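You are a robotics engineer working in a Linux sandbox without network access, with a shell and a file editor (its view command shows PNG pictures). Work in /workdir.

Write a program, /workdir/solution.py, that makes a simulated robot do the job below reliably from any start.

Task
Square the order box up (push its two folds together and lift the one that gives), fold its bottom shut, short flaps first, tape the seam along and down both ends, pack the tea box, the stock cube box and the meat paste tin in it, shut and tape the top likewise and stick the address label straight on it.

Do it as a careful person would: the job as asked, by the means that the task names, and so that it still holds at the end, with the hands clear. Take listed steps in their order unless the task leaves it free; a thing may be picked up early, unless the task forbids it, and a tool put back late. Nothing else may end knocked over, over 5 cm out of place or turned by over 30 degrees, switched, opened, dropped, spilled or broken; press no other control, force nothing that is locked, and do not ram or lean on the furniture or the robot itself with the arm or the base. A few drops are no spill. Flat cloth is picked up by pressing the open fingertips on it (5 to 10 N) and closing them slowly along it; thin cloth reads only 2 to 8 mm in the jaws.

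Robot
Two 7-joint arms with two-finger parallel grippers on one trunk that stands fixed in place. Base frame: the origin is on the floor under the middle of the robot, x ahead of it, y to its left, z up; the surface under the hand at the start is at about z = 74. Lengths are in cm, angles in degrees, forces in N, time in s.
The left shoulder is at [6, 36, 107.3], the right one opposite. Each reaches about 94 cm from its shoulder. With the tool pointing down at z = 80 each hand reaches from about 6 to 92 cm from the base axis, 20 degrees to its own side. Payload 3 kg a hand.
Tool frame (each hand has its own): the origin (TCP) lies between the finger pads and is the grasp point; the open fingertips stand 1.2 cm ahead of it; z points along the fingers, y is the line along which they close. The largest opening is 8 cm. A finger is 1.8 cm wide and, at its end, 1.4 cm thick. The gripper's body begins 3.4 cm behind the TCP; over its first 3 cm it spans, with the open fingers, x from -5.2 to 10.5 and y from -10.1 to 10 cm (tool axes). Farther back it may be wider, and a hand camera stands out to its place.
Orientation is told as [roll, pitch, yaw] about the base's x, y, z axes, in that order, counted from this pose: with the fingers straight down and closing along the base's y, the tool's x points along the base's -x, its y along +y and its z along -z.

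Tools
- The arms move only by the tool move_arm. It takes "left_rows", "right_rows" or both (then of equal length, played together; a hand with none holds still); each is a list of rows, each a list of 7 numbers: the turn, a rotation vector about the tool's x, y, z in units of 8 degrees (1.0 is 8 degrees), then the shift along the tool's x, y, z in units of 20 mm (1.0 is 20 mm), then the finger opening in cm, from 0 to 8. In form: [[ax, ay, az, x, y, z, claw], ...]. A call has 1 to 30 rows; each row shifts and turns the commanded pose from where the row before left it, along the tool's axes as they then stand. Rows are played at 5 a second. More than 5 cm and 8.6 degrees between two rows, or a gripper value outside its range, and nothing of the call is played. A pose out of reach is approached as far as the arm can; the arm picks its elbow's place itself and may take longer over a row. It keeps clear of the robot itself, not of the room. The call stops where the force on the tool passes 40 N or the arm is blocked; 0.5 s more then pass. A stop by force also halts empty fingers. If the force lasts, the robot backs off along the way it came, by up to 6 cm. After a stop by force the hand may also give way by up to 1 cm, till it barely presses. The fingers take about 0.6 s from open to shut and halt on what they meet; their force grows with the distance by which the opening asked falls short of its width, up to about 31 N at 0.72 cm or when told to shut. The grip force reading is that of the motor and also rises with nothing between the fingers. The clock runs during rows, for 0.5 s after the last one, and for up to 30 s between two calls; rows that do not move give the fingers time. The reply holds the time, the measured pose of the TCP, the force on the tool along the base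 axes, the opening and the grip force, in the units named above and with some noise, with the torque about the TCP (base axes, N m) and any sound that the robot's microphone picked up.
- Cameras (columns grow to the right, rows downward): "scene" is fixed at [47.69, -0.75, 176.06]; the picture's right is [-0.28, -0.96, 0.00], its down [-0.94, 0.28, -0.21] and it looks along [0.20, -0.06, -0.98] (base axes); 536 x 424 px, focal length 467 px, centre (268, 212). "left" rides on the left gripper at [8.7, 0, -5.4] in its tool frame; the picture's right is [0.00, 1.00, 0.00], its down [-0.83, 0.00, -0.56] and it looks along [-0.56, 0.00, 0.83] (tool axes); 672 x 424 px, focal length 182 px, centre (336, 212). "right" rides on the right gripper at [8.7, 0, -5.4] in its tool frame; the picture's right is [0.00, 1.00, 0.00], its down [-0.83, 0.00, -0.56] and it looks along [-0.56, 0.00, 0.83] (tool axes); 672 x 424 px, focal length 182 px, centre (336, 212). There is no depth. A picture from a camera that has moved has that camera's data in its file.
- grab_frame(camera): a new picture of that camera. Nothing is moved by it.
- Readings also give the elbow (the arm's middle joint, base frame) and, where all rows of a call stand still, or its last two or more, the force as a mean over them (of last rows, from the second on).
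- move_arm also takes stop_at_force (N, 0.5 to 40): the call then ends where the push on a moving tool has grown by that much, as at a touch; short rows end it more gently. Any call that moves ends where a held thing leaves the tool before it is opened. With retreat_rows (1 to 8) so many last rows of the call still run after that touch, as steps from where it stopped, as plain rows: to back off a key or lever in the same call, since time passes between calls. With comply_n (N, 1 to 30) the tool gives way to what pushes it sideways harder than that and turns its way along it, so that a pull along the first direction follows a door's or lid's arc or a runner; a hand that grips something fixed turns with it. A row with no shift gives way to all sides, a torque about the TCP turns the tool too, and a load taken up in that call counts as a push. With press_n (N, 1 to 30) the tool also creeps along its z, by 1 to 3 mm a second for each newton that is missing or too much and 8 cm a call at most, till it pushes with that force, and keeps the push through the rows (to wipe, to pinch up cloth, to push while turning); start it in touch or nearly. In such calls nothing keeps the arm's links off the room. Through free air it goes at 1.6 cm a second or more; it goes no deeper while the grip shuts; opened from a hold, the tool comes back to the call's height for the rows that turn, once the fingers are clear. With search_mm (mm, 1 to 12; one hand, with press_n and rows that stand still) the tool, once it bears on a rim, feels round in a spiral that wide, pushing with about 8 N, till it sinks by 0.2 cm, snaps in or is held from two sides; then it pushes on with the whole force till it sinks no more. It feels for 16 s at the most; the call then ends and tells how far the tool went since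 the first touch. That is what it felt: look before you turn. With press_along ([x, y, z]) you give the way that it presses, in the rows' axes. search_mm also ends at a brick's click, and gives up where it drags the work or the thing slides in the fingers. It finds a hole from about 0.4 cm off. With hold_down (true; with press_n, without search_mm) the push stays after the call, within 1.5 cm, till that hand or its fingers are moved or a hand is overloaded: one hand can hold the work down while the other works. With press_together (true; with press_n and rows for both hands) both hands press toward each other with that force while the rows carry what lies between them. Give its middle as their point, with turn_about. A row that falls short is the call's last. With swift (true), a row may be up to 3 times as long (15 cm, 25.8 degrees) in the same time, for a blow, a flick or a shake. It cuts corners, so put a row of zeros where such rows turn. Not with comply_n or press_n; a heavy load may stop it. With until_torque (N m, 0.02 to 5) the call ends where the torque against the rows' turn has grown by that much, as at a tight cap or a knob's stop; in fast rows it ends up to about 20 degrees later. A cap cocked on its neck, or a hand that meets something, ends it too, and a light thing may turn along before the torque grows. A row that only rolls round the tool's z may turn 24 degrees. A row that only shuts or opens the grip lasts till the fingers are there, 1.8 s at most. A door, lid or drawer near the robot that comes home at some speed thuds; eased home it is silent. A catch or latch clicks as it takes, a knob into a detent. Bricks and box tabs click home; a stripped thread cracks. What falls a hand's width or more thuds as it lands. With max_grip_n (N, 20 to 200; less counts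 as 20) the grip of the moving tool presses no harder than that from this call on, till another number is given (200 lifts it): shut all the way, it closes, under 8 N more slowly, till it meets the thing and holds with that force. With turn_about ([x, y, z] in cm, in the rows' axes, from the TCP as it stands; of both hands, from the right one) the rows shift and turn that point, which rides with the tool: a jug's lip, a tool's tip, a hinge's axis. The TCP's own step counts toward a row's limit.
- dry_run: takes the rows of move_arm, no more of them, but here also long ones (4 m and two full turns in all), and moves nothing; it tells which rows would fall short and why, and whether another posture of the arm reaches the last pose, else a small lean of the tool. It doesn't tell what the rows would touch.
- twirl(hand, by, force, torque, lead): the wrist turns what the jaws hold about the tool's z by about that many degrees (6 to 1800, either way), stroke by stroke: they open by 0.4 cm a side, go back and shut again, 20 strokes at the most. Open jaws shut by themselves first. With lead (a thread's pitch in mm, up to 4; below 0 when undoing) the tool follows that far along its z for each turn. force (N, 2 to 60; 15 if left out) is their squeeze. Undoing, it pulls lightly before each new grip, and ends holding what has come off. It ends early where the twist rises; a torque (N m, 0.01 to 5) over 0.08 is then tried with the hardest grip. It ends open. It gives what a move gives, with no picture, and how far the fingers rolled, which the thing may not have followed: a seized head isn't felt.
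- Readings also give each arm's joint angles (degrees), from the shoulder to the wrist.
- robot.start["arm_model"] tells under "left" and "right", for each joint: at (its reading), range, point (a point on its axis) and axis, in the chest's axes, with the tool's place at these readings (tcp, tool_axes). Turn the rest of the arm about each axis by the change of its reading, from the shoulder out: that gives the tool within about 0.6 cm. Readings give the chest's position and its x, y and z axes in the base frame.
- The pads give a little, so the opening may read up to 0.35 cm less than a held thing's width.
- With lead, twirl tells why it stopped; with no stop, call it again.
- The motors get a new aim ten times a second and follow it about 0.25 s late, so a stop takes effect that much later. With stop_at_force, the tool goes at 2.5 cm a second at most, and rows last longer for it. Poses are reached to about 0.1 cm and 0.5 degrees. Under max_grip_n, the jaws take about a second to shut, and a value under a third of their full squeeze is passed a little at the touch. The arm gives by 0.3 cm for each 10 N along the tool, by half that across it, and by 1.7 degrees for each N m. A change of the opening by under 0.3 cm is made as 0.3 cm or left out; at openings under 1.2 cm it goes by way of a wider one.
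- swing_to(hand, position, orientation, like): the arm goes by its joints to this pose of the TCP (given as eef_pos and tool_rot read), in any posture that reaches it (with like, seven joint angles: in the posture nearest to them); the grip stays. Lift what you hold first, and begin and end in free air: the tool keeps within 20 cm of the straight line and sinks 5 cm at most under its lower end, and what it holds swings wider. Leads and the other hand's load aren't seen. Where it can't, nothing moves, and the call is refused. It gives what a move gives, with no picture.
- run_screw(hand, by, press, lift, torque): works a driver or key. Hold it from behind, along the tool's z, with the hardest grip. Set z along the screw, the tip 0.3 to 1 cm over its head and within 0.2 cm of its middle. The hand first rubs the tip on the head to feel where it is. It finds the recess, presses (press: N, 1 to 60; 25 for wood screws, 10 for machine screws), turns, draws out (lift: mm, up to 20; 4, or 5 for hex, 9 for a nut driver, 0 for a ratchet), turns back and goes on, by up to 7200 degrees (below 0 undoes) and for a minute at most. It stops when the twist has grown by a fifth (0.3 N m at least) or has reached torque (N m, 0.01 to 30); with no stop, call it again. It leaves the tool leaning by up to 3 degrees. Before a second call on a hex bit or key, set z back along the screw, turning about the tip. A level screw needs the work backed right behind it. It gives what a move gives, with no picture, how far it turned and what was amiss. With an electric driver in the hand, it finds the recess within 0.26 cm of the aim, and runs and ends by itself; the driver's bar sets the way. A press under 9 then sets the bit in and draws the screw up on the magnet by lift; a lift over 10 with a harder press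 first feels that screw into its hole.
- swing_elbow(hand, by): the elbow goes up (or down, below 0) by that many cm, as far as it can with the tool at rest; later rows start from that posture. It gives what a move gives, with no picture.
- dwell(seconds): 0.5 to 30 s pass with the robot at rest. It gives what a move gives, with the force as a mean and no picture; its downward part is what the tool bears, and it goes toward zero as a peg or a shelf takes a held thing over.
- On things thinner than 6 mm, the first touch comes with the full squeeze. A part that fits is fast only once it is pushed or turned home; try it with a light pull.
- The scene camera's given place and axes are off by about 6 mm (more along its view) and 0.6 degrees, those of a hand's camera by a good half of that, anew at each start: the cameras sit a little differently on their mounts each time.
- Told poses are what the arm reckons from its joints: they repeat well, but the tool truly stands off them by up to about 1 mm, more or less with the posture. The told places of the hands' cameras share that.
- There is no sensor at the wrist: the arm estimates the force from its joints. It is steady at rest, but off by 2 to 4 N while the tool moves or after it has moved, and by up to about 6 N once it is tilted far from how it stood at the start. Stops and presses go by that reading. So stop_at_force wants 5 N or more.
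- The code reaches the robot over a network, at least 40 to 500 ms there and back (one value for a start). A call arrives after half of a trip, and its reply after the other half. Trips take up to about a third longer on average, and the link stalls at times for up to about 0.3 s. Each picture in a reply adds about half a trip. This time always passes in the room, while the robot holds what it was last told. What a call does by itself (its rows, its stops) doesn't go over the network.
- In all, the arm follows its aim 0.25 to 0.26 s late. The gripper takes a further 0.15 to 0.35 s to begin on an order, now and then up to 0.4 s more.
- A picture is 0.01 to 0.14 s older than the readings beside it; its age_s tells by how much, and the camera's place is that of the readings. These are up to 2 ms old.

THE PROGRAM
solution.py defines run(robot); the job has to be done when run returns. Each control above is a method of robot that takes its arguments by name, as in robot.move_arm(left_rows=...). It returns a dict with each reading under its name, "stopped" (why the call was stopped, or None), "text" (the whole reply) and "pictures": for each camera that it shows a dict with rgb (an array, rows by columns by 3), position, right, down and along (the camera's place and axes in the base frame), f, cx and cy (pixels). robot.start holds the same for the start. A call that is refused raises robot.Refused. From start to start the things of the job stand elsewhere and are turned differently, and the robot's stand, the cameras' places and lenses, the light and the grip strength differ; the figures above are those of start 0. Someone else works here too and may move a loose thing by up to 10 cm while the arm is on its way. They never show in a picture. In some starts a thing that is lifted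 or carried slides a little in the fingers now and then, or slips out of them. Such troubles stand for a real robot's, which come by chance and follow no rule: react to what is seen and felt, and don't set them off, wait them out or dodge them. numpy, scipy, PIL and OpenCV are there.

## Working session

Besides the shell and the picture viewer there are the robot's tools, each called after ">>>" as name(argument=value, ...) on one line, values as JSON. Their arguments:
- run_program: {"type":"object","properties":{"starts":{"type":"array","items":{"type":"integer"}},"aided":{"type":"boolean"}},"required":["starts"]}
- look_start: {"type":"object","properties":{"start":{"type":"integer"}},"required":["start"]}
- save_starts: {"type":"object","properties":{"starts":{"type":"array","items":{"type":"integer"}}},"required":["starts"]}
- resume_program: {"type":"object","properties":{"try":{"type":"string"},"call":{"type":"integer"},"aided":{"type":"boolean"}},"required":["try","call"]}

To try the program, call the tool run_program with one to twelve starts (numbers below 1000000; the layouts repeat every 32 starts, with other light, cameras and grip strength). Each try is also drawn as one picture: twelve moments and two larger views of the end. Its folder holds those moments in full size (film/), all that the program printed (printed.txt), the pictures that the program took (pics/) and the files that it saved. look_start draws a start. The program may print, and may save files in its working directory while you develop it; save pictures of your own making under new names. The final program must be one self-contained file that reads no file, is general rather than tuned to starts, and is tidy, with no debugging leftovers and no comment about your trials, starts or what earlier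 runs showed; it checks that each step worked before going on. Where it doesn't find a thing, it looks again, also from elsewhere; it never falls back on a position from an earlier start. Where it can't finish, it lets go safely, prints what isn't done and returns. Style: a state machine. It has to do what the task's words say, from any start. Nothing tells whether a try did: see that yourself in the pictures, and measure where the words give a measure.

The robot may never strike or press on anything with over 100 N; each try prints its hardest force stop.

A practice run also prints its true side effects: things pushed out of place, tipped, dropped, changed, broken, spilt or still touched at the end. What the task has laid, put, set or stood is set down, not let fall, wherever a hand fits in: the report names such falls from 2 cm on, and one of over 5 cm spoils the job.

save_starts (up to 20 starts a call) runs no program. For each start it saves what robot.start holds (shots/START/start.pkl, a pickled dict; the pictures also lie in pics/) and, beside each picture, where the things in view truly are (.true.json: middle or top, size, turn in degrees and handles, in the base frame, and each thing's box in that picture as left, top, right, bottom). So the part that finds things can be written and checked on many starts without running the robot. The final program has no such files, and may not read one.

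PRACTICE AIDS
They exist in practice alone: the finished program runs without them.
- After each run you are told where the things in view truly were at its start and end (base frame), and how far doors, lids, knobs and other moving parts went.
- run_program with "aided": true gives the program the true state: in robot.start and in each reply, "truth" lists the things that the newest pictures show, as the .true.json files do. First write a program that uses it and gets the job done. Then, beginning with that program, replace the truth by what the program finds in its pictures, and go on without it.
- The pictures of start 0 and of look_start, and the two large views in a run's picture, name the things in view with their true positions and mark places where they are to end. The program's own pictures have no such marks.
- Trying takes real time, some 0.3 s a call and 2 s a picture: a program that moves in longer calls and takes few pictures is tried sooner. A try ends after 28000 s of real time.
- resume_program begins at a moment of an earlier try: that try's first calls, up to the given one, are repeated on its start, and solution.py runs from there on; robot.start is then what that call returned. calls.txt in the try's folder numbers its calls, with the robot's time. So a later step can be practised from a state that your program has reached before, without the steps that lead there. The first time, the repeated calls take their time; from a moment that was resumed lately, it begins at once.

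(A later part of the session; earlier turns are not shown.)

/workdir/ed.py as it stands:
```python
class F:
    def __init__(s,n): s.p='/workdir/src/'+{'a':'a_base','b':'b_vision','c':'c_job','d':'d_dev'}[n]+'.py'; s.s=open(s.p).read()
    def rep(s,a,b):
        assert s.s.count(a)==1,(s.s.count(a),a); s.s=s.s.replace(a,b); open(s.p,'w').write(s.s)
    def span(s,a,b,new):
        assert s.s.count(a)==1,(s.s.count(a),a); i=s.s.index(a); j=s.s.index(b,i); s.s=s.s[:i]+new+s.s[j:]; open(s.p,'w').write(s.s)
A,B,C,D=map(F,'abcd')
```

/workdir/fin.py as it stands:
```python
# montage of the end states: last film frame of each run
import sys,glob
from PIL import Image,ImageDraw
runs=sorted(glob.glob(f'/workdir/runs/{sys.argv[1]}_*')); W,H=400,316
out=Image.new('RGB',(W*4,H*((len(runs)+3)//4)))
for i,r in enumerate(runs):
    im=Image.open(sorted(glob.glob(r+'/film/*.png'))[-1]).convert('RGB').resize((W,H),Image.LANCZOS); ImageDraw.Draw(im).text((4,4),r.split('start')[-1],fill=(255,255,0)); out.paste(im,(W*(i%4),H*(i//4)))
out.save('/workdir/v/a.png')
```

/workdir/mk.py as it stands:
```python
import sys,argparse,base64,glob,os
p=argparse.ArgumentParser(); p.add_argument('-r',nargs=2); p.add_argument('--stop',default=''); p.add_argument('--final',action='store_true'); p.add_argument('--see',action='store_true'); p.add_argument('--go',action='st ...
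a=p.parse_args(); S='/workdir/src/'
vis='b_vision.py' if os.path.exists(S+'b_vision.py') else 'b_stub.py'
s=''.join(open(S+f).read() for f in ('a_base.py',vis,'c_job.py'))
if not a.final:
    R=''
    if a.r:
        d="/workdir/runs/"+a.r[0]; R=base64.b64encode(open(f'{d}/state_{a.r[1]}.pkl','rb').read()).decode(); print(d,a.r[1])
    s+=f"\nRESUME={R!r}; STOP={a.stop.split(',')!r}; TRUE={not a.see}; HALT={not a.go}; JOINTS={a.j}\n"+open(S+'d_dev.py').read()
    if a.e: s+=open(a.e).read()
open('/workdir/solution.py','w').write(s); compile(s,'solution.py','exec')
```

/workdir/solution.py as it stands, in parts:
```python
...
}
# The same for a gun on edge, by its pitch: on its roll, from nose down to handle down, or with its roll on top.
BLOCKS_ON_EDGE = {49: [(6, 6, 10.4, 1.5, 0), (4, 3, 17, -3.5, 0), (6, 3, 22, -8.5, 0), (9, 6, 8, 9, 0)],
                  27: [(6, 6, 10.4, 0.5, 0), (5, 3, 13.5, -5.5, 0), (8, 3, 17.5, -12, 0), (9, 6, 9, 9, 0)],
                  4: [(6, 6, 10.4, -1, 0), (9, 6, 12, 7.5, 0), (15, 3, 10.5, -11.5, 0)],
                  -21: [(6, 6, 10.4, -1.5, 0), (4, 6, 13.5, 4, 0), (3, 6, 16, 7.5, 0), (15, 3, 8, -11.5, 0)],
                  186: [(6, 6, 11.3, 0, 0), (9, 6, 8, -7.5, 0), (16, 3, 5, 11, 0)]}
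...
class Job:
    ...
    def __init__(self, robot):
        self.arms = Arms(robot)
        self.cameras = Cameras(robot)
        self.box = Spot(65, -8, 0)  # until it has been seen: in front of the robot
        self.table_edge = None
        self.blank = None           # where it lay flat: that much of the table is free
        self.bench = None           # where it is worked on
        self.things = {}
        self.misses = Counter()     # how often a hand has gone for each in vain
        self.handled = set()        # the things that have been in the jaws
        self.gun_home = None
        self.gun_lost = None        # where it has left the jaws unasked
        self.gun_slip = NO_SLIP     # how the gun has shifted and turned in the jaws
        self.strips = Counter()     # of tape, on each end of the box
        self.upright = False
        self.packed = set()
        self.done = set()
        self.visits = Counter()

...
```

```bash
cd /workdir; grep -E "STAGE|GUN|PRESSED|SETBACK" runs/150_start282/log.txt | sed -e "s/'name': 'red tape gun', //; s/'size': \[[^]]*\], //" | cut -c1-210
```

```text
STAGE True
GUN {'centre': [75.3, -29.9, 81.7], 'yaw': -40.0, 'tilt': 90, 'foot_top_z': [69.4, 94.0], 'handles': [[69.4, -24.9, 87.3]]}
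PRESSED 11.3 {'centre': [69.6, -25.9, 78.9], 'yaw': -34.0, 'tilt': 90, 'foot_top_z': [67.6, 90.3], 'handles': [[61.9, -20.6, 77.2]]}
GUN {'centre': [69.6, -25.9, 78.9], 'yaw': -34.0, 'tilt': 90, 'foot_top_z': [67.6, 90.3], 'handles': [[61.9, -20.6, 77.2]]}
```

```bash
cd /workdir && python - <<'E'
from ed import *
B.rep("                  4: [(6, 6, 10.4, -1, 0), (9, 6, 12, 7.5, 0), (15, 3, 10.5, -11.5, 0)],\n","")
B.rep("# The same for a gun on edge, by its pitch: on its roll, from nose down to handle down, or with its roll on top.",
      "# The same for a gun on edge, by its pitch: on its roll and nose, its roll alone, its roll and handle, or its back.")
C.rep("# where it has left the jaws unasked","# where it has slipped from the jaws")
E
python mk.py --final && cp solution.py v/cand_151.py && rm -rf v/src_151 && cp -r src v/src_151 && diff v/fallback_141.py solution.py; awk 'length>120' solution.py | wc -l; python -m pyflakes solution.py 2>&1 | head
```

```text
371c371
< # The same for a gun on edge, by its pitch: on its roll and nose, on its roll and handle, or with its roll on top.
---
> # The same for a gun on edge, by its pitch: on its roll and nose, its roll alone, its roll and handle, or its back.
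372a373
>                   27: [(6, 6, 10.4, 0.5, 0), (5, 3, 13.5, -5.5, 0), (8, 3, 17.5, -12, 0), (9, 6, 9, 9, 0)],
857a859
>         self.gun_lost = None        # where it has slipped from the jaws
930,931c932,933
<     def find_box(self, shape, *others):
<         """Look at the box and at what is round it. If it has one of the other shapes, go to the state for that."""
---
>     def look_at_box(self, *shapes):
>         """Look at the box and at what is round it. Returns which of the shapes it has."""
935c937
<             return next(filter(None, (see_box(views, (shape, *others), self.box.yaw + turn, self.deck)
---
>             return next(filter(None, (see_box(views, shapes, self.box.yaw + turn, self.deck)
938a941,945
>         return seen
> 
>     def find_box(self, shape, *others):
>         """If the box has one of the other shapes, go to the state for that."""
>         seen = self.look_at_box(shape, *others)
967a975,976
>         if not gun and self.gun_lost:
>             self.uncover_gun()
1477a1487,1495
>     def uncover_gun(self):
>         """Slide the box away from where the gun was lost: it may prop the gun up, or hide it."""
>         self.look_at_box('long flaps ajar', 'shut')
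>         places = [replace(self.bench, y=self.bench.y + aside) for aside in range(-15, 16, 3)]
>         goal = max([self.box, *filter(self.box_can_go, places)], key=self.gun_lost.distance)
>         if goal.distance(self.box) > 2:
>             self.draw_box(goal)
>         self.gun_lost = None
> 
1708a1727
>         self.gun_lost = None if held() else Spot(*arms.pose('right')[0][:2], 0)
0
python3.13: No module named pyflakes
```

>>> run_program(starts=[292,293,294,295,296,297,298,299,300,301,302,303])

```text
start 292: the program ran to its end; ended at 835 s after 440 calls; force stops 0; side effects: none; picture: runs/151_start292/film.png
truly, at the start (base frame, cm): order box middle [60.1, -8.7, 74.2], turned -77.0 degrees; tea box middle [53.5, 12.3, 76.0], turned -19.0 degrees; order box inside top [55.7, -9.6, 82.8], turned -77.0 degrees; stock cube box middle [68.9, -40.1, 75.4], turned 12.0 degrees; meat paste tin middle [49.7, -42.1, 75.9], turned -101.0 degrees; address label middle [73.6, 16.9, 81.5], turned -88.0 degrees; label feeder middle [76.2, 16.9, 77.7], turned -88.0 degrees; order box back bottom flap middle [54.7, -27.3, 75.2], turned to 0.0 degrees (shut 90.0, open 0.0); order box right bottom flap middle [55.8, -30.6, 74.5], turned to -0.0 degrees (shut 90.0, open 0.0); order box back wall middle [63.8, -25.2, 75.2], turned to 178.0 degrees (shut 90.0, open 0.0); order box left top flap middle [68.1, -3.3, 74.9], turned to 0.0 degrees (shut 90.0, open 0.0); order box left wall middle [59.3, -5.2, 74.9], turned to 2.0 degrees (shut 90.0, open 0.0); order box back top flap middle [73.0, -23.2, 75.2], turned to 0.0 degrees (shut 90.0, open 0.0); order box front top flap middle [69.3, -6.6, 74.2], turned to 0.0 degrees (shut 90.0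, open 0.0); order box left bottom flap middle [50.6, -7.2, 74.9], turned to 0.0 degrees (shut 90.0, open 0.0); order box front bottom flap middle [50.9, -10.7, 74.2], turned to 0.0 degrees (shut 90.0, open 0.0)
truly, at the end (base frame, cm): order box middle [60.8, -18.5, 79.2], turned 167.0 degrees; address label middle [63.6, -5.7, 84.5], turned -104.0 degrees; order box front top flap middle [61.8, -14.3, 84.3], turned to 90.1 degrees (shut 90.0, open 0.0); order box right top flap middle [54.8, -8.1, 83.9], turned to 90.1 degrees (shut 90.0, open 0.0); order box back top flap middle [63.1, -5.7, 84.3], turned to 90.3 degrees (shut 90.0, open 0.0); order box right wall middle [50.6, -7.2, 79.2], turned to 87.7 degrees (shut 90.0, open 0.0); order box back wall middle [64.1, -1.5, 79.2], turned to 92.2 degrees (shut 90.0, open 0.0); label feeder middle [76.2, 16.9, 77.7], turned -88.0 degrees
truly, parts that move: order box back bottom flap turns from 90 (shut) to 0 (open) degrees: 0 at the start, -0.6 to 90.3 on the way, 90 at the end; order box right bottom flap turns from 90 (shut) to 0 (open) degrees: -0 at the start, -0 to 156.5 on the way, 89.7 at the end; order box back wall turns from 90 (shut) to 0 (open) degrees: 178 at the start, 47.9 to 178 on the way, 92.2 at the end; order box left top flap turns from 90 (shut) to 0 (open) degrees: 0 at the start, 0 to 162.4 on the way, 94.2 at the end; order box left wall turns from 90 (shut) to 0 (open) degrees: 2 at the start, 2 to 132.1 on the way, 87.7 at the end; order box back top flap turns from 90 (shut) to 0 (open) degrees: 0 at the start, 0 to 90.3 on the way, 90.3 at the end; order box front top flap turns from 90 (shut) to 0 (open) degrees: 0 at the start, -0.7 to 90.3 on the way, 90.1 at the end; order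 box left bottom flap turns from 90 (shut) to 0 (open) degrees: 0 at the start, 0 to 165.1 on the way, 89.7 at the end
The order is packed, taped and labelled.

start 293: the program ran to its end; ended at 828 s after 486 calls; force stops 0; side effects: none; picture: runs/151_start293/film.png
truly, at the start (base frame, cm): tea box middle [76.8, 41.4, 76.0], turned 133.0 degrees; order box inside top [65.8, 2.8, 82.8], turned -81.0 degrees; stock cube box middle [82.4, -30.4, 75.4], turned 27.0 degrees; meat paste tin middle [66.6, -32.1, 75.9], turned -68.0 degrees; address label middle [71.6, 24.6, 81.5], turned -78.0 degrees; order box back bottom flap middle [63.6, -14.7, 75.2], turned to 0.0 degrees (shut 90.0, open 0.0); label feeder middle [74.1, 25.2, 77.7], turned -78.0 degrees; order box left bottom flap middle [60.8, 5.6, 74.9], turned to 0.0 degrees (shut 90.0, open 0.0); order box back wall middle [72.9, -13.2, 75.2], turned to 178.0 degrees (shut 90.0, open 0.0); order box left wall middle [69.6, 7.0, 74.9], turned to 2.0 degrees (shut 90.0, open 0.0); order box front bottom flap middle [60.9, 2.1, 74.2], turned to 0.0 degrees (shut 90.0, open 0.0); order box left top flap middle [78.5, 8.4, 74.9], turned to 0.0 degrees (shut 90.0, open 0.0); order box back top flap middle [82.1, -11.8, 75.2], turned to 0.0 degrees (shut 90.0, open 0.0); order box front top flap middle [79.5, 5.0, 74.2], turned to 0.0 degrees (shut 90.0, open 0.0); red tape gun middle [81.8, -46.2, 76.9], turned -2.0 degrees
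truly, at the end (base frame, cm): order box middle [59.2, -15.3, 79.2], turned 176.0 degrees; address label middle [60.5, -2.4, 84.5], turned -94.0 degrees; order box back top flap middle [59.8, -2.2, 84.3], turned to 90.2 degrees (shut 90.0, open 0.0); order box front top flap middle [59.5, -11.0, 84.3], turned to 90.1 degrees (shut 90.0, open 0.0); order box right top flap middle [51.8, -5.9, 83.9], turned to 90.0 degrees (shut 90.0, open 0.0); order box back wall middle [60.1, 2.1, 79.2], turned to 91.3 degrees (shut 90.0, open 0.0); order box right wall middle [47.5, -5.7, 79.2], turned to 88.7 degrees (shut 90.0, open 0.0); order box left top flap middle [67.5, -7.3, 83.4], turned to 97.2 degrees (shut 90.0, open 0.0); label feeder middle [74.1, 25.2, 77.7], turned -78.0 degrees
truly, parts that move: order box back bottom flap turns from 90 (shut) to 0 (open) degrees: 0 at the start, -1.5 to 90.4 on the way, 90 at the end; order box left bottom flap turns from 90 (shut) to 0 (open) degrees: 0 at the start, 0 to 154.3 on the way, 89.7 at the end; order box back wall turns from 90 (shut) to 0 (open) degrees: 178 at the start, 47.9 to 178 on the way, 91.3 at the end; order box left wall turns from 90 (shut) to 0 (open) degrees: 2 at the start, 2 to 132.1 on the way, 88.7 at the end; order box front bottom flap turns from 90 (shut) to 0 (open) degrees: 0 at the start, -1.5 to 90.3 on the way, 90 at the end; order box left top flap turns from 90 (shut) to 0 (open) degrees: 0 at the start, -0.3 to 170.8 on the way, 97.2 at the end; order box back top flap turns from 90 (shut) to 0 (open) degrees: 0 at the start, -0.3 to 90.3 on the way, 90.2 at the end; order box front top flap turns from 90 (shut) to 0 (open) degrees: 0 at the start, -2.2 to 90.3 on the way, 90.1 at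 the end
The order is packed, taped and labelled.

start 294: the program ran to its end; ended at 893 s after 449 calls; force stops 0; side effects: none; picture: runs/151_start294/film.png
truly, at the start (base frame, cm): tea box middle [52.8, 44.2, 76.0], turned -25.0 degrees; order box inside top [59.4, 9.5, 82.8], turned -94.0 degrees; stock cube box middle [62.1, -28.2, 75.4], turned 156.0 degrees; meat paste tin middle [53.3, -22.1, 75.9], turned -85.0 degrees; address label middle [72.5, 41.3, 81.5], turned -117.0 degrees; order box back wall middle [62.6, -7.7, 75.2], turned to 178.0 degrees (shut 90.0, open 0.0); order box right wall middle [62.3, -11.3, 74.5], turned to 2.0 degrees (shut 90.0, open 0.0); order box right bottom flap middle [53.3, -10.6, 74.5], turned to -0.0 degrees (shut 90.0, open 0.0); order box back bottom flap middle [53.2, -7.0, 75.2], turned to 0.0 degrees (shut 90.0, open 0.0); order box right top flap middle [71.3, -11.9, 74.5], turned to -0.0 degrees (shut 90.0, open 0.0); order box back top flap middle [71.9, -8.4, 75.2], turned to 0.0 degrees (shut 90.0, open 0.0); order box left bottom flap middle [55.1, 13.4, 74.9], turned to 0.0 degrees (shut 90.0, open 0.0); order box front bottom flap middle [54.5, 9.9, 74.2], turned to 0.0 degrees (shut 90.0, open 0.0); order box front top flap middle [73.2, 8.5, 74.2], turned to 0.0 degrees (shut 90.0, open 0.0); order box left wall middle [64.1, 12.7, 74.9], turned to 2.0 degrees (shut 90.0, open 0.0); order box leaflet middle [94.9, -5.9, 87.3], turned -84.0 degrees
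truly, at the end (base frame, cm): order box middle [60.8, -15.5, 79.2], turned 168.0 degrees; address label middle [64.3, -3.1, 84.5], turned -103.0 degrees; order box front top flap middle [61.7, -11.3, 84.3], turned to 90.1 degrees (shut 90.0, open 0.0); order box right top flap middle [55.0, -5.3, 83.9], turned to 90.0 degrees (shut 90.0, open 0.0); order box back top flap middle [63.7, -2.8, 84.3], turned to 90.2 degrees (shut 90.0, open 0.0); order box right wall middle [50.8, -4.4, 79.2], turned to 90.4 degrees (shut 90.0, open 0.0); order box back wall middle [64.6, 1.5, 79.2], turned to 89.6 degrees (shut 90.0, open 0.0); order box left top flap middle [70.4, -8.7, 83.9], turned to 90.0 degrees (shut 90.0, open 0.0)
truly, parts that move: order box back wall turns from 90 (shut) to 0 (open) degrees: 178 at the start, 47.6 to 178 on the way, 89.6 at the end; order box right wall turns from 90 (shut) to 0 (open) degrees: 2 at the start, 2 to 132.4 on the way, 90.4 at the end; order box right bottom flap turns from 90 (shut) to 0 (open) degrees: -0 at the start, -0 to 158.6 on the way, 89.7 at the end; order box back bottom flap turns from 90 (shut) to 0 (open) degrees: 0 at the start, 0 to 90.3 on the way, 90 at the end; order box right top flap turns from 90 (shut) to 0 (open) degrees: -0 at the start, -0 to 137 on the way, 90 at the end; order box back top flap turns from 90 (shut) to 0 (open) degrees: 0 at the start, -0.4 to 90.3 on the way, 90.2 at the end; order box left bottom flap turns from 90 (shut) to 0 (open) degrees: 0 at the start, 0 to 163.7 on the way, 89.7 at the end; order box front bottom flap turns from 90 (shut) to 0 (open) degrees: 0 at the start, 0 to 90.4 on the way, 90 at the end
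The order is packed, taped and labelled.

start 295: the program ran to its end; ended at 827 s after 475 calls; force stops 0; side effects: none; picture: runs/151_start295/film.png
truly, at the start (base frame, cm): order box middle [70.2, -9.1, 74.2], turned -83.0 degrees; tea box middle [72.1, 8.7, 76.0], turned -6.0 degrees; order box inside top [65.7, -9.7, 82.8], turned -83.0 degrees; stock cube box middle [66.4, -42.8, 75.4], turned 24.0 degrees; meat paste tin middle [55.2, -36.8, 75.9], turned -89.0 degrees; address label middle [86.1, 17.7, 81.5], turned -82.0 degrees; order box left bottom flap middle [60.8, -6.8, 74.9], turned to 0.0 degrees (shut 90.0, open 0.0); order box left wall middle [69.7, -5.6, 74.9], turned to 2.0 degrees (shut 90.0, open 0.0); order box front bottom flap middle [60.9, -10.3, 74.2], turned to 0.0 degrees (shut 90.0, open 0.0); order box back bottom flap middle [63.1, -27.2, 75.2], turned to 0.0 degrees (shut 90.0, open 0.0); order box left top flap middle [78.6, -4.5, 74.9], turned to 0.0 degrees (shut 90.0, open 0.0); order box back wall middle [72.4, -26.0, 75.2], turned to 178.0 degrees (shut 90.0, open 0.0); order box front top flap middle [79.5, -7.9, 74.2], turned to 0.0 degrees (shut 90.0, open 0.0); label feeder middle [88.7, 18.1, 77.7], turned -82.0 degrees
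truly, at the end (base frame, cm): order box middle [61.1, -16.9, 79.2], turned 167.0 degrees; address label middle [64.5, -4.3, 84.5], turned -103.0 degrees; order box front top flap middle [62.0, -12.7, 84.3], turned to 90.1 degrees (shut 90.0, open 0.0); order box right top flap middle [55.1, -6.4, 83.9], turned to 90.0 degrees (shut 90.0, open 0.0); order box back top flap middle [63.4, -4.1, 84.3], turned to 90.2 degrees (shut 90.0, open 0.0); order box right wall middle [50.9, -5.6, 79.2], turned to 87.7 degrees (shut 90.0, open 0.0); order box back wall middle [64.4, 0.1, 79.2], turned to 92.3 degrees (shut 90.0, open 0.0); order box left top flap middle [70.4, -10.3, 83.8], turned to 91.5 degrees (shut 90.0, open 0.0)
truly, parts that move: order box left bottom flap turns from 90 (shut) to 0 (open) degrees: 0 at the start, 0 to 160.5 on the way, 89.7 at the end; order box left wall turns from 90 (shut) to 0 (open) degrees: 2 at the start, 2 to 132.2 on the way, 87.7 at the end; order box front bottom flap turns from 90 (shut) to 0 (open) degrees: 0 at the start, 0 to 90.4 on the way, 90 at the end; order box back bottom flap turns from 90 (shut) to 0 (open) degrees: 0 at the start, 0 to 90.5 on the way, 90 at the end; order box left top flap turns from 90 (shut) to 0 (open) degrees: 0 at the start, 0 to 159.3 on the way, 91.5 at the end; order box back wall turns from 90 (shut) to 0 (open) degrees: 178 at the start, 47.8 to 178 on the way, 92.3 at the end; order box front top flap turns from 90 (shut) to 0 (open) degrees: 0 at the start, -1.1 to 90.3 on the way, 90.1 at the end; order box back top flap turns from 90 (shut) to 0 (open) degrees: 0 at the start, -0.3 to 90.3 on the way, 90.2 at the end
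square: the fingers found no folds to push
The order is packed, taped and labelled.

start 296: the program ran to its end; ended at 1059 s after 506 calls; force stops 0; side effects: none; picture: runs/151_start296/film.png
truly, at the start (base frame, cm): order box middle [73.5, -10.5, 74.2], turned -90.0 degrees; tea box middle [64.7, 9.7, 76.0], turned -168.0 degrees; order box inside top [69.0, -10.5, 82.8], turned -90.0 degrees; stock cube box middle [82.0, -43.8, 75.4], turned 167.0 degrees; meat paste tin middle [65.0, -44.1, 75.9], turned 93.0 degrees; address label middle [79.5, 18.0, 81.5], turned -90.0 degrees; order box back bottom flap middle [64.1, -27.5, 75.2], turned to 0.0 degrees (shut 90.0, open 0.0); order box right bottom flap middle [64.5, -31.0, 74.5], turned to -0.0 degrees (shut 90.0, open 0.0); label feeder middle [82.1, 18.0, 77.7], turned -90.0 degrees; order box back wall middle [73.5, -27.5, 75.2], turned to 178.0 degrees (shut 90.0, open 0.0); order box right wall middle [73.5, -31.0, 74.5], turned to 2.0 degrees (shut 90.0, open 0.0); order box left bottom flap middle [64.5, -7.0, 74.9], turned to 0.0 degrees (shut 90.0, open 0.0); order box front bottom flap middle [64.1, -10.5, 74.2], turned to 0.0 degrees (shut 90.0, open 0.0); order box left wall middle [73.5, -7.0, 74.9], turned to 2.0 degrees (shut 90.0, open 0.0)
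truly, at the end (base frame, cm): order box middle [60.2, -15.8, 79.2], turned 174.0 degrees; address label middle [61.9, -2.8, 84.5], turned -96.0 degrees; order box back top flap middle [60.9, -2.7, 84.3], turned to 90.3 degrees (shut 90.0, open 0.0); order box front top flap middle [60.6, -11.5, 84.3], turned to 90.2 degrees (shut 90.0, open 0.0); order box right top flap middle [52.9, -6.2, 83.8], turned to 92.1 degrees (shut 90.0, open 0.0); order box back wall middle [61.3, 1.5, 79.2], turned to 92.3 degrees (shut 90.0, open 0.0); order box right wall middle [48.6, -5.9, 79.2], turned to 87.7 degrees (shut 90.0, open 0.0); order box left top flap middle [68.6, -8.1, 83.6], turned to 93.8 degrees (shut 90.0, open 0.0)
truly, parts that move: order box back bottom flap turns from 90 (shut) to 0 (open) degrees: 0 at the start, 0 to 90.5 on the way, 90 at the end; order box right bottom flap turns from 90 (shut) to 0 (open) degrees: -0 at the start, -0 to 154.9 on the way, 89.7 at the end; order box back wall turns from 90 (shut) to 0 (open) degrees: 178 at the start, 48.2 to 178 on the way, 92.3 at the end; order box right wall turns from 90 (shut) to 0 (open) degrees: 2 at the start, 2 to 131.8 on the way, 87.7 at the end; order box left bottom flap turns from 90 (shut) to 0 (open) degrees: 0 at the start, 0 to 169.8 on the way, 89.7 at the end; order box front bottom flap turns from 90 (shut) to 0 (open) degrees: 0 at the start, 0 to 90.5 on the way, 90 at the end; order box left wall turns from 90 (shut) to 0 (open) degrees: 2 at the start, 2 to 131.8 on the way, 87.7 at the end; order box back top flap turns from 90 (shut) to 0 (open) degrees: 0 at the start, 0 to 90.3 on the way, 90.3 at the end
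The order is packed, taped and labelled.

start 297: the program ran to its end; ended at 908 s after 457 calls; force stops 0; side effects: none; picture: runs/151_start297/film.png
truly, at the start (base frame, cm): tea box middle [64.5, 25.8, 76.0], turned 159.0 degrees; order box inside top [64.4, 5.9, 82.8], turned -87.0 degrees; stock cube box middle [80.6, -26.5, 75.4], turned 6.0 degrees; meat paste tin middle [61.0, -27.3, 75.9], turned -90.0 degrees; address label middle [81.2, 32.4, 81.5], turned -59.0 degrees; order box right bottom flap middle [60.7, -14.7, 74.5], turned to -0.0 degrees (shut 90.0, open 0.0); order box back bottom flap middle [60.2, -11.3, 75.2], turned to 0.0 degrees (shut 90.0, open 0.0); order box back wall middle [69.6, -10.8, 75.2], turned to 178.0 degrees (shut 90.0, open 0.0); order box left bottom flap middle [59.7, 9.2, 74.9], turned to 0.0 degrees (shut 90.0, open 0.0); order box front bottom flap middle [59.4, 5.7, 74.2], turned to 0.0 degrees (shut 90.0, open 0.0); red tape gun middle [70.9, -40.2, 76.9], turned -4.0 degrees; order box left wall middle [68.7, 9.6, 74.9], turned to 2.0 degrees (shut 90.0, open 0.0); label feeder middle [83.4, 33.7, 77.7], turned -59.0 degrees; order box back top flap middle [78.9, -10.4, 75.2], turned to 0.0 degrees (shut 90.0, open 0.0); order box left top flap middle [77.6, 10.0, 74.9], turned to 0.0 degrees (shut 90.0, open 0.0)
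truly, at the end (base frame, cm): order box middle [58.9, -16.5, 79.2], turned 170.0 degrees; address label middle [61.5, -3.9, 84.5], turned -101.0 degrees; order box front top flap middle [59.6, -12.3, 84.3], turned to 90.1 degrees (shut 90.0, open 0.0); order box back top flap middle [60.8, -3.6, 84.3], turned to 90.2 degrees (shut 90.0, open 0.0); order box right top flap middle [52.5, -6.5, 83.9], turned to 90.0 degrees (shut 90.0, open 0.0); order box back wall middle [61.5, 0.6, 79.2], turned to 91.2 degrees (shut 90.0, open 0.0); order box right wall middle [48.2, -5.9, 79.2], turned to 88.8 degrees (shut 90.0, open 0.0); order box left top flap middle [68.0, -9.4, 83.3], turned to 98.4 degrees (shut 90.0, open 0.0)
truly, parts that move: order box right bottom flap turns from 90 (shut) to 0 (open) degrees: -0 at the start, -0 to 157.5 on the way, 89.7 at the end; order box back bottom flap turns from 90 (shut) to 0 (open) degrees: 0 at the start, 0 to 90.4 on the way, 90 at the end; order box back wall turns from 90 (shut) to 0 (open) degrees: 178 at the start, 47.7 to 178 on the way, 91.2 at the end; order box left bottom flap turns from 90 (shut) to 0 (open) degrees: 0 at the start, 0 to 163 on the way, 89.7 at the end; order box front bottom flap turns from 90 (shut) to 0 (open) degrees: 0 at the start, 0 to 90.4 on the way, 90 at the end; order box left wall turns from 90 (shut) to 0 (open) degrees: 2 at the start, 2 to 132.3 on the way, 88.8 at the end; order box back top flap turns from 90 (shut) to 0 (open) degrees: 0 at the start, 0 to 90.3 on the way, 90.2 at the end; order box left top flap turns from 90 (shut) to 0 (open) degrees: 0 at the start, 0 to 170.6 on the way, 98.4 at the end
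The order is packed, taped and labelled.

start 298: the program ran to its end; ended at 870 s after 480 calls; force stops 0; side effects: none; picture: runs/151_start298/film.png
truly, at the start (base frame, cm): tea box middle [60.4, 22.0, 76.0], turned -101.0 degrees; order box inside top [59.0, -0.5, 82.8], turned -90.0 degrees; stock cube box middle [66.0, -36.5, 75.4], turned -4.0 degrees; meat paste tin middle [55.1, -35.9, 75.9], turned -54.0 degrees; address label middle [69.5, 28.0, 81.5], turned -90.0 degrees; order box left bottom flap middle [54.5, 3.0, 74.9], turned to 0.0 degrees (shut 90.0, open 0.0); order box left wall middle [63.5, 3.0, 74.9], turned to 2.0 degrees (shut 90.0, open 0.0); order box front bottom flap middle [54.1, -0.5, 74.2], turned to 0.0 degrees (shut 90.0, open 0.0); label feeder middle [72.1, 28.0, 77.7], turned -90.0 degrees; order box back bottom flap middle [54.1, -17.5, 75.2], turned to 0.0 degrees (shut 90.0, open 0.0); order box left top flap middle [72.5, 3.0, 74.9], turned to 0.0 degrees (shut 90.0, open 0.0); order box back wall middle [63.5, -17.5, 75.2], turned to 178.0 degrees (shut 90.0, open 0.0); order box front top flap middle [72.9, -0.5, 74.2], turned to 0.0 degrees (shut 90.0, open 0.0); order box back top flap middle [72.9, -17.5, 75.2], turned to 0.0 degrees (shut 90.0, open 0.0)
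truly, at the end (base frame, cm): order box middle [60.9, -16.4, 79.2], turned 168.0 degrees; address label middle [64.0, -3.4, 84.5], turned -103.0 degrees; order box front top flap middle [61.8, -12.1, 84.3], turned to 90.2 degrees (shut 90.0, open 0.0); order box right top flap middle [54.7, -6.0, 83.9], turned to 90.0 degrees (shut 90.0, open 0.0); order box back top flap middle [63.0, -3.5, 84.3], turned to 90.2 degrees (shut 90.0, open 0.0); order box right wall middle [50.5, -5.2, 79.2], turned to 87.8 degrees (shut 90.0, open 0.0); order box back wall middle [63.9, 0.7, 79.2], turned to 92.2 degrees (shut 90.0, open 0.0); order box left top flap middle [70.1, -9.6, 83.7], turned to 92.7 degrees (shut 90.0, open 0.0); label feeder middle [72.1, 28.0, 77.7], turned -90.0 degrees
truly, parts that move: order box left bottom flap turns from 90 (shut) to 0 (open) degrees: 0 at the start, 0 to 160.7 on the way, 89.7 at the end; order box left wall turns from 90 (shut) to 0 (open) degrees: 2 at the start, 2 to 132.5 on the way, 87.8 at the end; order box front bottom flap turns from 90 (shut) to 0 (open) degrees: 0 at the start, -0.1 to 90.4 on the way, 90 at the end; order box back bottom flap turns from 90 (shut) to 0 (open) degrees: 0 at the start, 0 to 90.4 on the way, 90 at the end; order box left top flap turns from 90 (shut) to 0 (open) degrees: 0 at the start, 0 to 161.3 on the way, 92.7 at the end; order box back wall turns from 90 (shut) to 0 (open) degrees: 178 at the start, 47.5 to 178 on the way, 92.2 at the end; order box front top flap turns from 90 (shut) to 0 (open) degrees: 0 at the start, -1.2 to 90.3 on the way, 90.2 at the end; order box back top flap turns from 90 (shut) to 0 (open) degrees: 0 at the start, 0 to 90.3 on the way, 90.2 at the end
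The order is packed, taped and labelled.

start 299: the program ran to its end; ended at 817 s after 449 calls; force stops 0; side effects: none; picture: runs/151_start299/film.png
truly, at the start (base frame, cm): order box middle [63.6, -3.6, 74.2], turned -91.0 degrees; tea box middle [62.0, 28.1, 76.0], turned 120.0 degrees; order box inside top [59.2, -3.5, 82.8], turned -91.0 degrees; stock cube box middle [70.6, -36.4, 75.4], turned 149.0 degrees; meat paste tin middle [56.2, -38.4, 75.9], turned -24.0 degrees; address label middle [75.2, 21.9, 81.5], turned -112.0 degrees; order box back bottom flap middle [54.0, -20.4, 75.2], turned to 0.0 degrees (shut 90.0, open 0.0); order box right bottom flap middle [54.3, -23.9, 74.5], turned to -0.0 degrees (shut 90.0, open 0.0); label feeder middle [77.6, 20.9, 77.7], turned -112.0 degrees; order box back wall middle [63.4, -20.6, 75.2], turned to 178.0 degrees (shut 90.0, open 0.0); order box right wall middle [63.3, -24.1, 74.5], turned to 2.0 degrees (shut 90.0, open 0.0); order box left wall middle [63.7, -0.1, 74.9], turned to 2.0 degrees (shut 90.0, open 0.0); order box front bottom flap middle [54.2, -3.4, 74.2], turned to 0.0 degrees (shut 90.0, open 0.0); order box left bottom flap middle [54.7, 0.1, 74.9], turned to 0.0 degrees (shut 90.0, open 0.0); order box back top flap middle [72.7, -20.7, 75.2], turned to 0.0 degrees (shut 90.0, open 0.0); order box left top flap middle [72.7, -0.2, 74.9], turned to 0.0 degrees (shut 90.0, open 0.0)
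truly, at the end (base frame, cm): order box middle [59.7, -16.2, 79.2], turned 169.0 degrees; address label middle [62.8, -3.5, 84.5], turned -100.0 degrees; order box right top flap middle [53.3, -6.2, 83.9], turned to 90.0 degrees (shut 90.0, open 0.0); order box front top flap middle [60.4, -12.0, 84.3], turned to 90.1 degrees (shut 90.0, open 0.0); order box back top flap middle [61.7, -3.4, 84.3], turned to 90.2 degrees (shut 90.0, open 0.0); order box back wall middle [62.5, 0.9, 79.2], turned to 91.3 degrees (shut 90.0, open 0.0); order box right wall middle [49.1, -5.4, 79.2], turned to 88.7 degrees (shut 90.0, open 0.0)
truly, parts that move: order box back bottom flap turns from 90 (shut) to 0 (open) degrees: 0 at the start, 0 to 90.4 on the way, 90 at the end; order box right bottom flap turns from 90 (shut) to 0 (open) degrees: -0 at the start, -0 to 160.3 on the way, 89.7 at the end; order box back wall turns from 90 (shut) to 0 (open) degrees: 178 at the start, 46.9 to 178 on the way, 91.3 at the end; order box right wall turns from 90 (shut) to 0 (open) degrees: 2 at the start, 2 to 133.1 on the way, 88.7 at the end; order box left wall turns from 90 (shut) to 0 (open) degrees: 2 at the start, 2 to 133.1 on the way, 88.7 at the end; order box front bottom flap turns from 90 (shut) to 0 (open) degrees: 0 at the start, -0.2 to 90.3 on the way, 90 at the end; order box left bottom flap turns from 90 (shut) to 0 (open) degrees: 0 at the start, 0 to 161.1 on the way, 89.7 at the end; order box back top flap turns from 90 (shut) to 0 (open) degrees: 0 at the start, 0 to 90.3 on the way, 90.2 at the end
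The order is packed, taped and labelled.

start 300: the program ran to its end; ended at 972 s after 456 calls; force stops 0; side effects: none; picture: runs/151_start300/film.png
truly, at the start (base frame, cm): tea box middle [55.0, 9.8, 76.0], turned -171.0 degrees; order box inside top [51.3, -12.7, 82.8], turned -85.0 degrees; stock cube box middle [65.0, -46.3, 75.4], turned 30.0 degrees; meat paste tin middle [55.2, -46.4, 75.9], turned -17.0 degrees; address label middle [60.6, 22.6, 81.5], turned -80.0 degrees; order box back bottom flap middle [47.8, -30.0, 75.2], turned to 0.0 degrees (shut 90.0, open 0.0); order box right bottom flap middle [48.5, -33.5, 74.5], turned to -0.0 degrees (shut 90.0, open 0.0); order box back wall middle [57.2, -29.2, 75.2], turned to 178.0 degrees (shut 90.0, open 0.0); order box right wall middle [57.5, -32.8, 74.5], turned to 2.0 degrees (shut 90.0, open 0.0); order box left bottom flap middle [46.5, -9.5, 74.9], turned to 0.0 degrees (shut 90.0, open 0.0); order box front bottom flap middle [46.4, -13.1, 74.2], turned to 0.0 degrees (shut 90.0, open 0.0); order box left wall middle [55.5, -8.8, 74.9], turned to 2.0 degrees (shut 90.0, open 0.0); order box back top flap middle [66.5, -28.5, 75.2], turned to 0.0 degrees (shut 90.0, open 0.0); order box right top flap middle [66.4, -32.0, 74.5], turned to -0.0 degrees (shut 90.0, open 0.0); label feeder middle [63.2, 23.1, 77.7], turned -80.0 degrees; order box left top flap middle [64.5, -8.1, 74.9], turned to 0.0 degrees (shut 90.0, open 0.0)
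truly, at the end (base frame, cm): order box middle [60.5, -17.0, 79.2], turned 166.0 degrees; address label middle [64.5, -4.1, 84.5], turned -105.0 degrees; order box front top flap middle [61.5, -12.8, 84.3], turned to 90.2 degrees (shut 90.0, open 0.0); order box right top flap middle [54.7, -6.4, 83.7], turned to 92.9 degrees (shut 90.0, open 0.0); order box back top flap middle [63.1, -4.2, 84.3], turned to 90.3 degrees (shut 90.0, open 0.0); order box right wall middle [50.5, -5.5, 79.2], turned to 87.8 degrees (shut 90.0, open 0.0); label feeder middle [63.2, 23.1, 77.7], turned -80.0 degrees; order box back wall middle [64.1, 0.0, 79.2], turned to 92.2 degrees (shut 90.0, open 0.0); order box left top flap middle [69.9, -10.6, 83.5], turned to 95.2 degrees (shut 90.0, open 0.0)
truly, parts that move: order box back bottom flap turns from 90 (shut) to 0 (open) degrees: 0 at the start, 0 to 90.5 on the way, 90 at the end; order box right bottom flap turns from 90 (shut) to 0 (open) degrees: -0 at the start, -0 to 166.2 on the way, 89.7 at the end; order box back wall turns from 90 (shut) to 0 (open) degrees: 178 at the start, 47.7 to 178 on the way, 92.2 at the end; order box right wall turns from 90 (shut) to 0 (open) degrees: 2 at the start, 2 to 132.3 on the way, 87.8 at the end; order box left bottom flap turns from 90 (shut) to 0 (open) degrees: 0 at the start, 0 to 156.9 on the way, 89.7 at the end; order box front bottom flap turns from 90 (shut) to 0 (open) degrees: 0 at the start, 0 to 90.5 on the way, 90 at the end; order box left wall turns from 90 (shut) to 0 (open) degrees: 2 at the start, 2 to 132.3 on the way, 87.8 at the end; order box back top flap turns from 90 (shut) to 0 (open) degrees: 0 at the start, 0 to 90.3 on the way, 90.3 at the end
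The order is packed, taped and labelled.

start 301: the program ran to its end; ended at 1042 s after 540 calls; force stops 0; side effects: none; picture: runs/151_start301/film.png
truly, at the start (base frame, cm): order box middle [68.5, 9.5, 74.2], turned -90.0 degrees; tea box middle [55.4, 42.9, 76.0], turned -164.0 degrees; order box inside top [64.0, 9.5, 82.8], turned -90.0 degrees; stock cube box middle [80.5, -24.0, 75.4], turned -77.0 degrees; meat paste tin middle [59.5, -27.5, 75.9], turned -90.0 degrees; address label middle [74.5, 38.0, 81.5], turned -90.0 degrees; order box back bottom flap middle [59.1, -7.5, 75.2], turned to 0.0 degrees (shut 90.0, open 0.0); order box back wall middle [68.5, -7.5, 75.2], turned to 178.0 degrees (shut 90.0, open 0.0); red tape gun middle [71.9, -40.1, 76.9], turned 10.0 degrees; order box back top flap middle [77.9, -7.5, 75.2], turned to 0.0 degrees (shut 90.0, open 0.0); order box left bottom flap middle [59.5, 13.0, 74.9], turned to 0.0 degrees (shut 90.0, open 0.0); order box front bottom flap middle [59.1, 9.5, 74.2], turned to 0.0 degrees (shut 90.0, open 0.0); order box left wall middle [68.5, 13.0, 74.9], turned to 2.0 degrees (shut 90.0, open 0.0); label feeder middle [77.1, 38.0, 77.7], turned -90.0 degrees
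truly, at the end (base frame, cm): order box middle [60.3, -16.6, 79.2], turned 167.0 degrees; address label middle [63.7, -4.2, 84.5], turned -103.0 degrees; order box right top flap middle [54.3, -6.2, 83.9], turned to 90.0 degrees (shut 90.0, open 0.0); order box front top flap middle [61.3, -12.4, 84.3], turned to 90.1 degrees (shut 90.0, open 0.0); order box back top flap middle [62.5, -3.8, 84.3], turned to 90.2 degrees (shut 90.0, open 0.0); order box right wall middle [50.0, -5.4, 79.2], turned to 87.7 degrees (shut 90.0, open 0.0); order box back wall middle [63.5, 0.4, 79.2], turned to 92.3 degrees (shut 90.0, open 0.0); order box left top flap middle [69.6, -10.0, 83.5], turned to 95.0 degrees (shut 90.0, open 0.0)
truly, parts that move: order box back bottom flap turns from 90 (shut) to 0 (open) degrees: 0 at the start, 0 to 90.4 on the way, 90 at the end; order box back wall turns from 90 (shut) to 0 (open) degrees: 178 at the start, 48 to 178 on the way, 92.3 at the end; order box back top flap turns from 90 (shut) to 0 (open) degrees: 0 at the start, -4.9 to 90.3 on the way, 90.2 at the end; order box left bottom flap turns from 90 (shut) to 0 (open) degrees: 0 at the start, 0 to 158.9 on the way, 89.7 at the end; order box front bottom flap turns from 90 (shut) to 0 (open) degrees: 0 at the start, 0 to 90.3 on the way, 90 at the end; order box left wall turns from 90 (shut) to 0 (open) degrees: 2 at the start, 2 to 132 on the way, 87.7 at the end; order box left top flap turns from 90 (shut) to 0 (open) degrees: 0 at the start, 0 to 164 on the way, 95 at the end; order box front top flap turns from 90 (shut) to 0 (open) degrees: 0 at the start, -1.5 to 90.3 on the way, 90.1 at the end
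pack: the tea box met the box on its way in
pack: the tea box met the box on its way in
pack: the tea box met the box on its way in
The order is packed, taped and labelled.

start 302: the program ran to its end; ended at 853 s after 484 calls; force stops 0; side effects: none; picture: runs/151_start302/film.png
truly, at the start (base frame, cm): order box middle [66.2, 13.1, 74.2], turned -92.0 degrees; tea box middle [66.2, 33.5, 76.0], turned -123.0 degrees; order box inside top [61.7, 13.2, 82.8], turned -92.0 degrees; stock cube box middle [80.1, -21.8, 75.4], turned 24.0 degrees; meat paste tin middle [68.7, -22.9, 75.9], turned -109.0 degrees; address label middle [78.5, 35.1, 81.5], turned -98.0 degrees; order box back bottom flap middle [56.3, -3.6, 75.2], turned to 0.0 degrees (shut 90.0, open 0.0); order box back wall middle [65.7, -3.9, 75.2], turned to 178.0 degrees (shut 90.0, open 0.0); order box back top flap middle [75.1, -4.1, 75.2], turned to 0.0 degrees (shut 90.0, open 0.0); order box front bottom flap middle [56.8, 13.3, 74.2], turned to 0.0 degrees (shut 90.0, open 0.0); order box left bottom flap middle [57.3, 16.8, 74.9], turned to 0.0 degrees (shut 90.0, open 0.0); order box left wall middle [66.3, 16.6, 74.9], turned to 2.0 degrees (shut 90.0, open 0.0); order box front top flap middle [75.6, 12.8, 74.2], turned to 0.0 degrees (shut 90.0, open 0.0); order box left top flap middle [75.3, 16.4, 74.9], turned to 0.0 degrees (shut 90.0, open 0.0)
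truly, at the end (base frame, cm): order box middle [60.0, -16.9, 79.2], turned 168.0 degrees; address label middle [63.2, -4.2, 84.5], turned -102.0 degrees; order box front top flap middle [60.9, -12.7, 84.3], turned to 90.1 degrees (shut 90.0, open 0.0); order box right top flap middle [54.0, -6.7, 83.9], turned to 90.0 degrees (shut 90.0, open 0.0); order box back top flap middle [62.4, -4.0, 84.3], turned to 90.2 degrees (shut 90.0, open 0.0); order box right wall middle [49.7, -5.8, 79.2], turned to 88.9 degrees (shut 90.0, open 0.0); order box back wall middle [63.3, 0.2, 79.2], turned to 91.1 degrees (shut 90.0, open 0.0); order box left top flap middle [69.4, -10.1, 83.2], turned to 99.0 degrees (shut 90.0, open 0.0)
truly, parts that move: order box back bottom flap turns from 90 (shut) to 0 (open) degrees: 0 at the start, -1.5 to 90.3 on the way, 90 at the end; order box back wall turns from 90 (shut) to 0 (open) degrees: 178 at the start, 47.9 to 178 on the way, 91.1 at the end; order box back top flap turns from 90 (shut) to 0 (open) degrees: 0 at the start, 0 to 90.3 on the way, 90.2 at the end; order box front bottom flap turns from 90 (shut) to 0 (open) degrees: 0 at the start, -1.5 to 90.3 on the way, 90 at the end; order box left bottom flap turns from 90 (shut) to 0 (open) degrees: 0 at the start, 0 to 153.9 on the way, 89.7 at the end; order box left wall turns from 90 (shut) to 0 (open) degrees: 2 at the start, 2 to 132.1 on the way, 88.9 at the end; order box front top flap turns from 90 (shut) to 0 (open) degrees: 0 at the start, -1.3 to 90.3 on the way, 90.1 at the end; order box left top flap turns from 90 (shut) to 0 (open) degrees: 0 at the start, 0 to 172 on the way, 99 at the end
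The order is packed, taped and labelled.

start 303: the program ran to its end; ended at 967 s after 501 calls; force stops 0; side effects: none; picture: runs/151_start303/film.png
truly, at the start (base frame, cm): tea box middle [89.2, 20.9, 76.0], turned -167.0 degrees; order box inside top [69.0, 4.5, 82.8], turned -90.0 degrees; stock cube box middle [84.7, -28.7, 75.4], turned -149.0 degrees; meat paste tin middle [73.6, -31.4, 75.9], turned -178.0 degrees; address label middle [79.5, 33.0, 81.5], turned -90.0 degrees; order box back bottom flap middle [64.1, -12.5, 75.2], turned to 0.0 degrees (shut 90.0, open 0.0); order box right bottom flap middle [64.5, -16.0, 74.5], turned to -0.0 degrees (shut 90.0, open 0.0); order box back wall middle [73.5, -12.5, 75.2], turned to 178.0 degrees (shut 90.0, open 0.0); order box front bottom flap middle [64.1, 4.5, 74.2], turned to 0.0 degrees (shut 90.0, open 0.0); label feeder middle [82.1, 33.0, 77.7], turned -90.0 degrees; order box left bottom flap middle [64.5, 8.0, 74.9], turned to 0.0 degrees (shut 90.0, open 0.0); order box left wall middle [73.5, 8.0, 74.9], turned to 2.0 degrees (shut 90.0, open 0.0); order box back top flap middle [82.9, -12.5, 75.2], turned to 0.0 degrees (shut 90.0, open 0.0)
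truly, at the end (base frame, cm): order box middle [59.5, -15.4, 79.2], turned 173.0 degrees; address label middle [61.8, -2.4, 84.5], turned -98.0 degrees; order box back top flap middle [60.9, -2.4, 84.3], turned to 90.2 degrees (shut 90.0, open 0.0); order box front top flap middle [60.1, -11.1, 84.3], turned to 90.1 degrees (shut 90.0, open 0.0); order box right top flap middle [52.7, -5.6, 83.9], turned to 90.0 degrees (shut 90.0, open 0.0); order box back wall middle [61.4, 1.9, 79.2], turned to 91.3 degrees (shut 90.0, open 0.0); order box right wall middle [48.4, -5.2, 79.2], turned to 88.7 degrees (shut 90.0, open 0.0); order box left top flap middle [68.3, -7.8, 83.3], turned to 98.7 degrees (shut 90.0, open 0.0)
truly, parts that move: order box back bottom flap turns from 90 (shut) to 0 (open) degrees: 0 at the start, 0 to 90.4 on the way, 90 at the end; order box right bottom flap turns from 90 (shut) to 0 (open) degrees: -0 at the start, -0 to 159.2 on the way, 89.7 at the end; order box back wall turns from 90 (shut) to 0 (open) degrees: 178 at the start, 47.3 to 178 on the way, 91.3 at the end; order box front bottom flap turns from 90 (shut) to 0 (open) degrees: 0 at the start, 0 to 90.4 on the way, 90 at the end; order box left bottom flap turns from 90 (shut) to 0 (open) degrees: 0 at the start, 0 to 162.6 on the way, 89.7 at the end; order box left wall turns from 90 (shut) to 0 (open) degrees: 2 at the start, 2 to 132.7 on the way, 88.7 at the end; order box back top flap turns from 90 (shut) to 0 (open) degrees: 0 at the start, -0.3 to 90.3 on the way, 90.2 at the end; order box left top flap turns from 90 (shut) to 0 (open) degrees: 0 at the start, 0 to 171.8 on the way, 98.7 at the end
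The order is packed, taped and labelled.
```

```bash
cd /workdir; python ver.py 151 && cp v/a.png v/ver151.png && python fin.py 151 && cp v/a.png v/fin151.png
```

```text
(no output)
```

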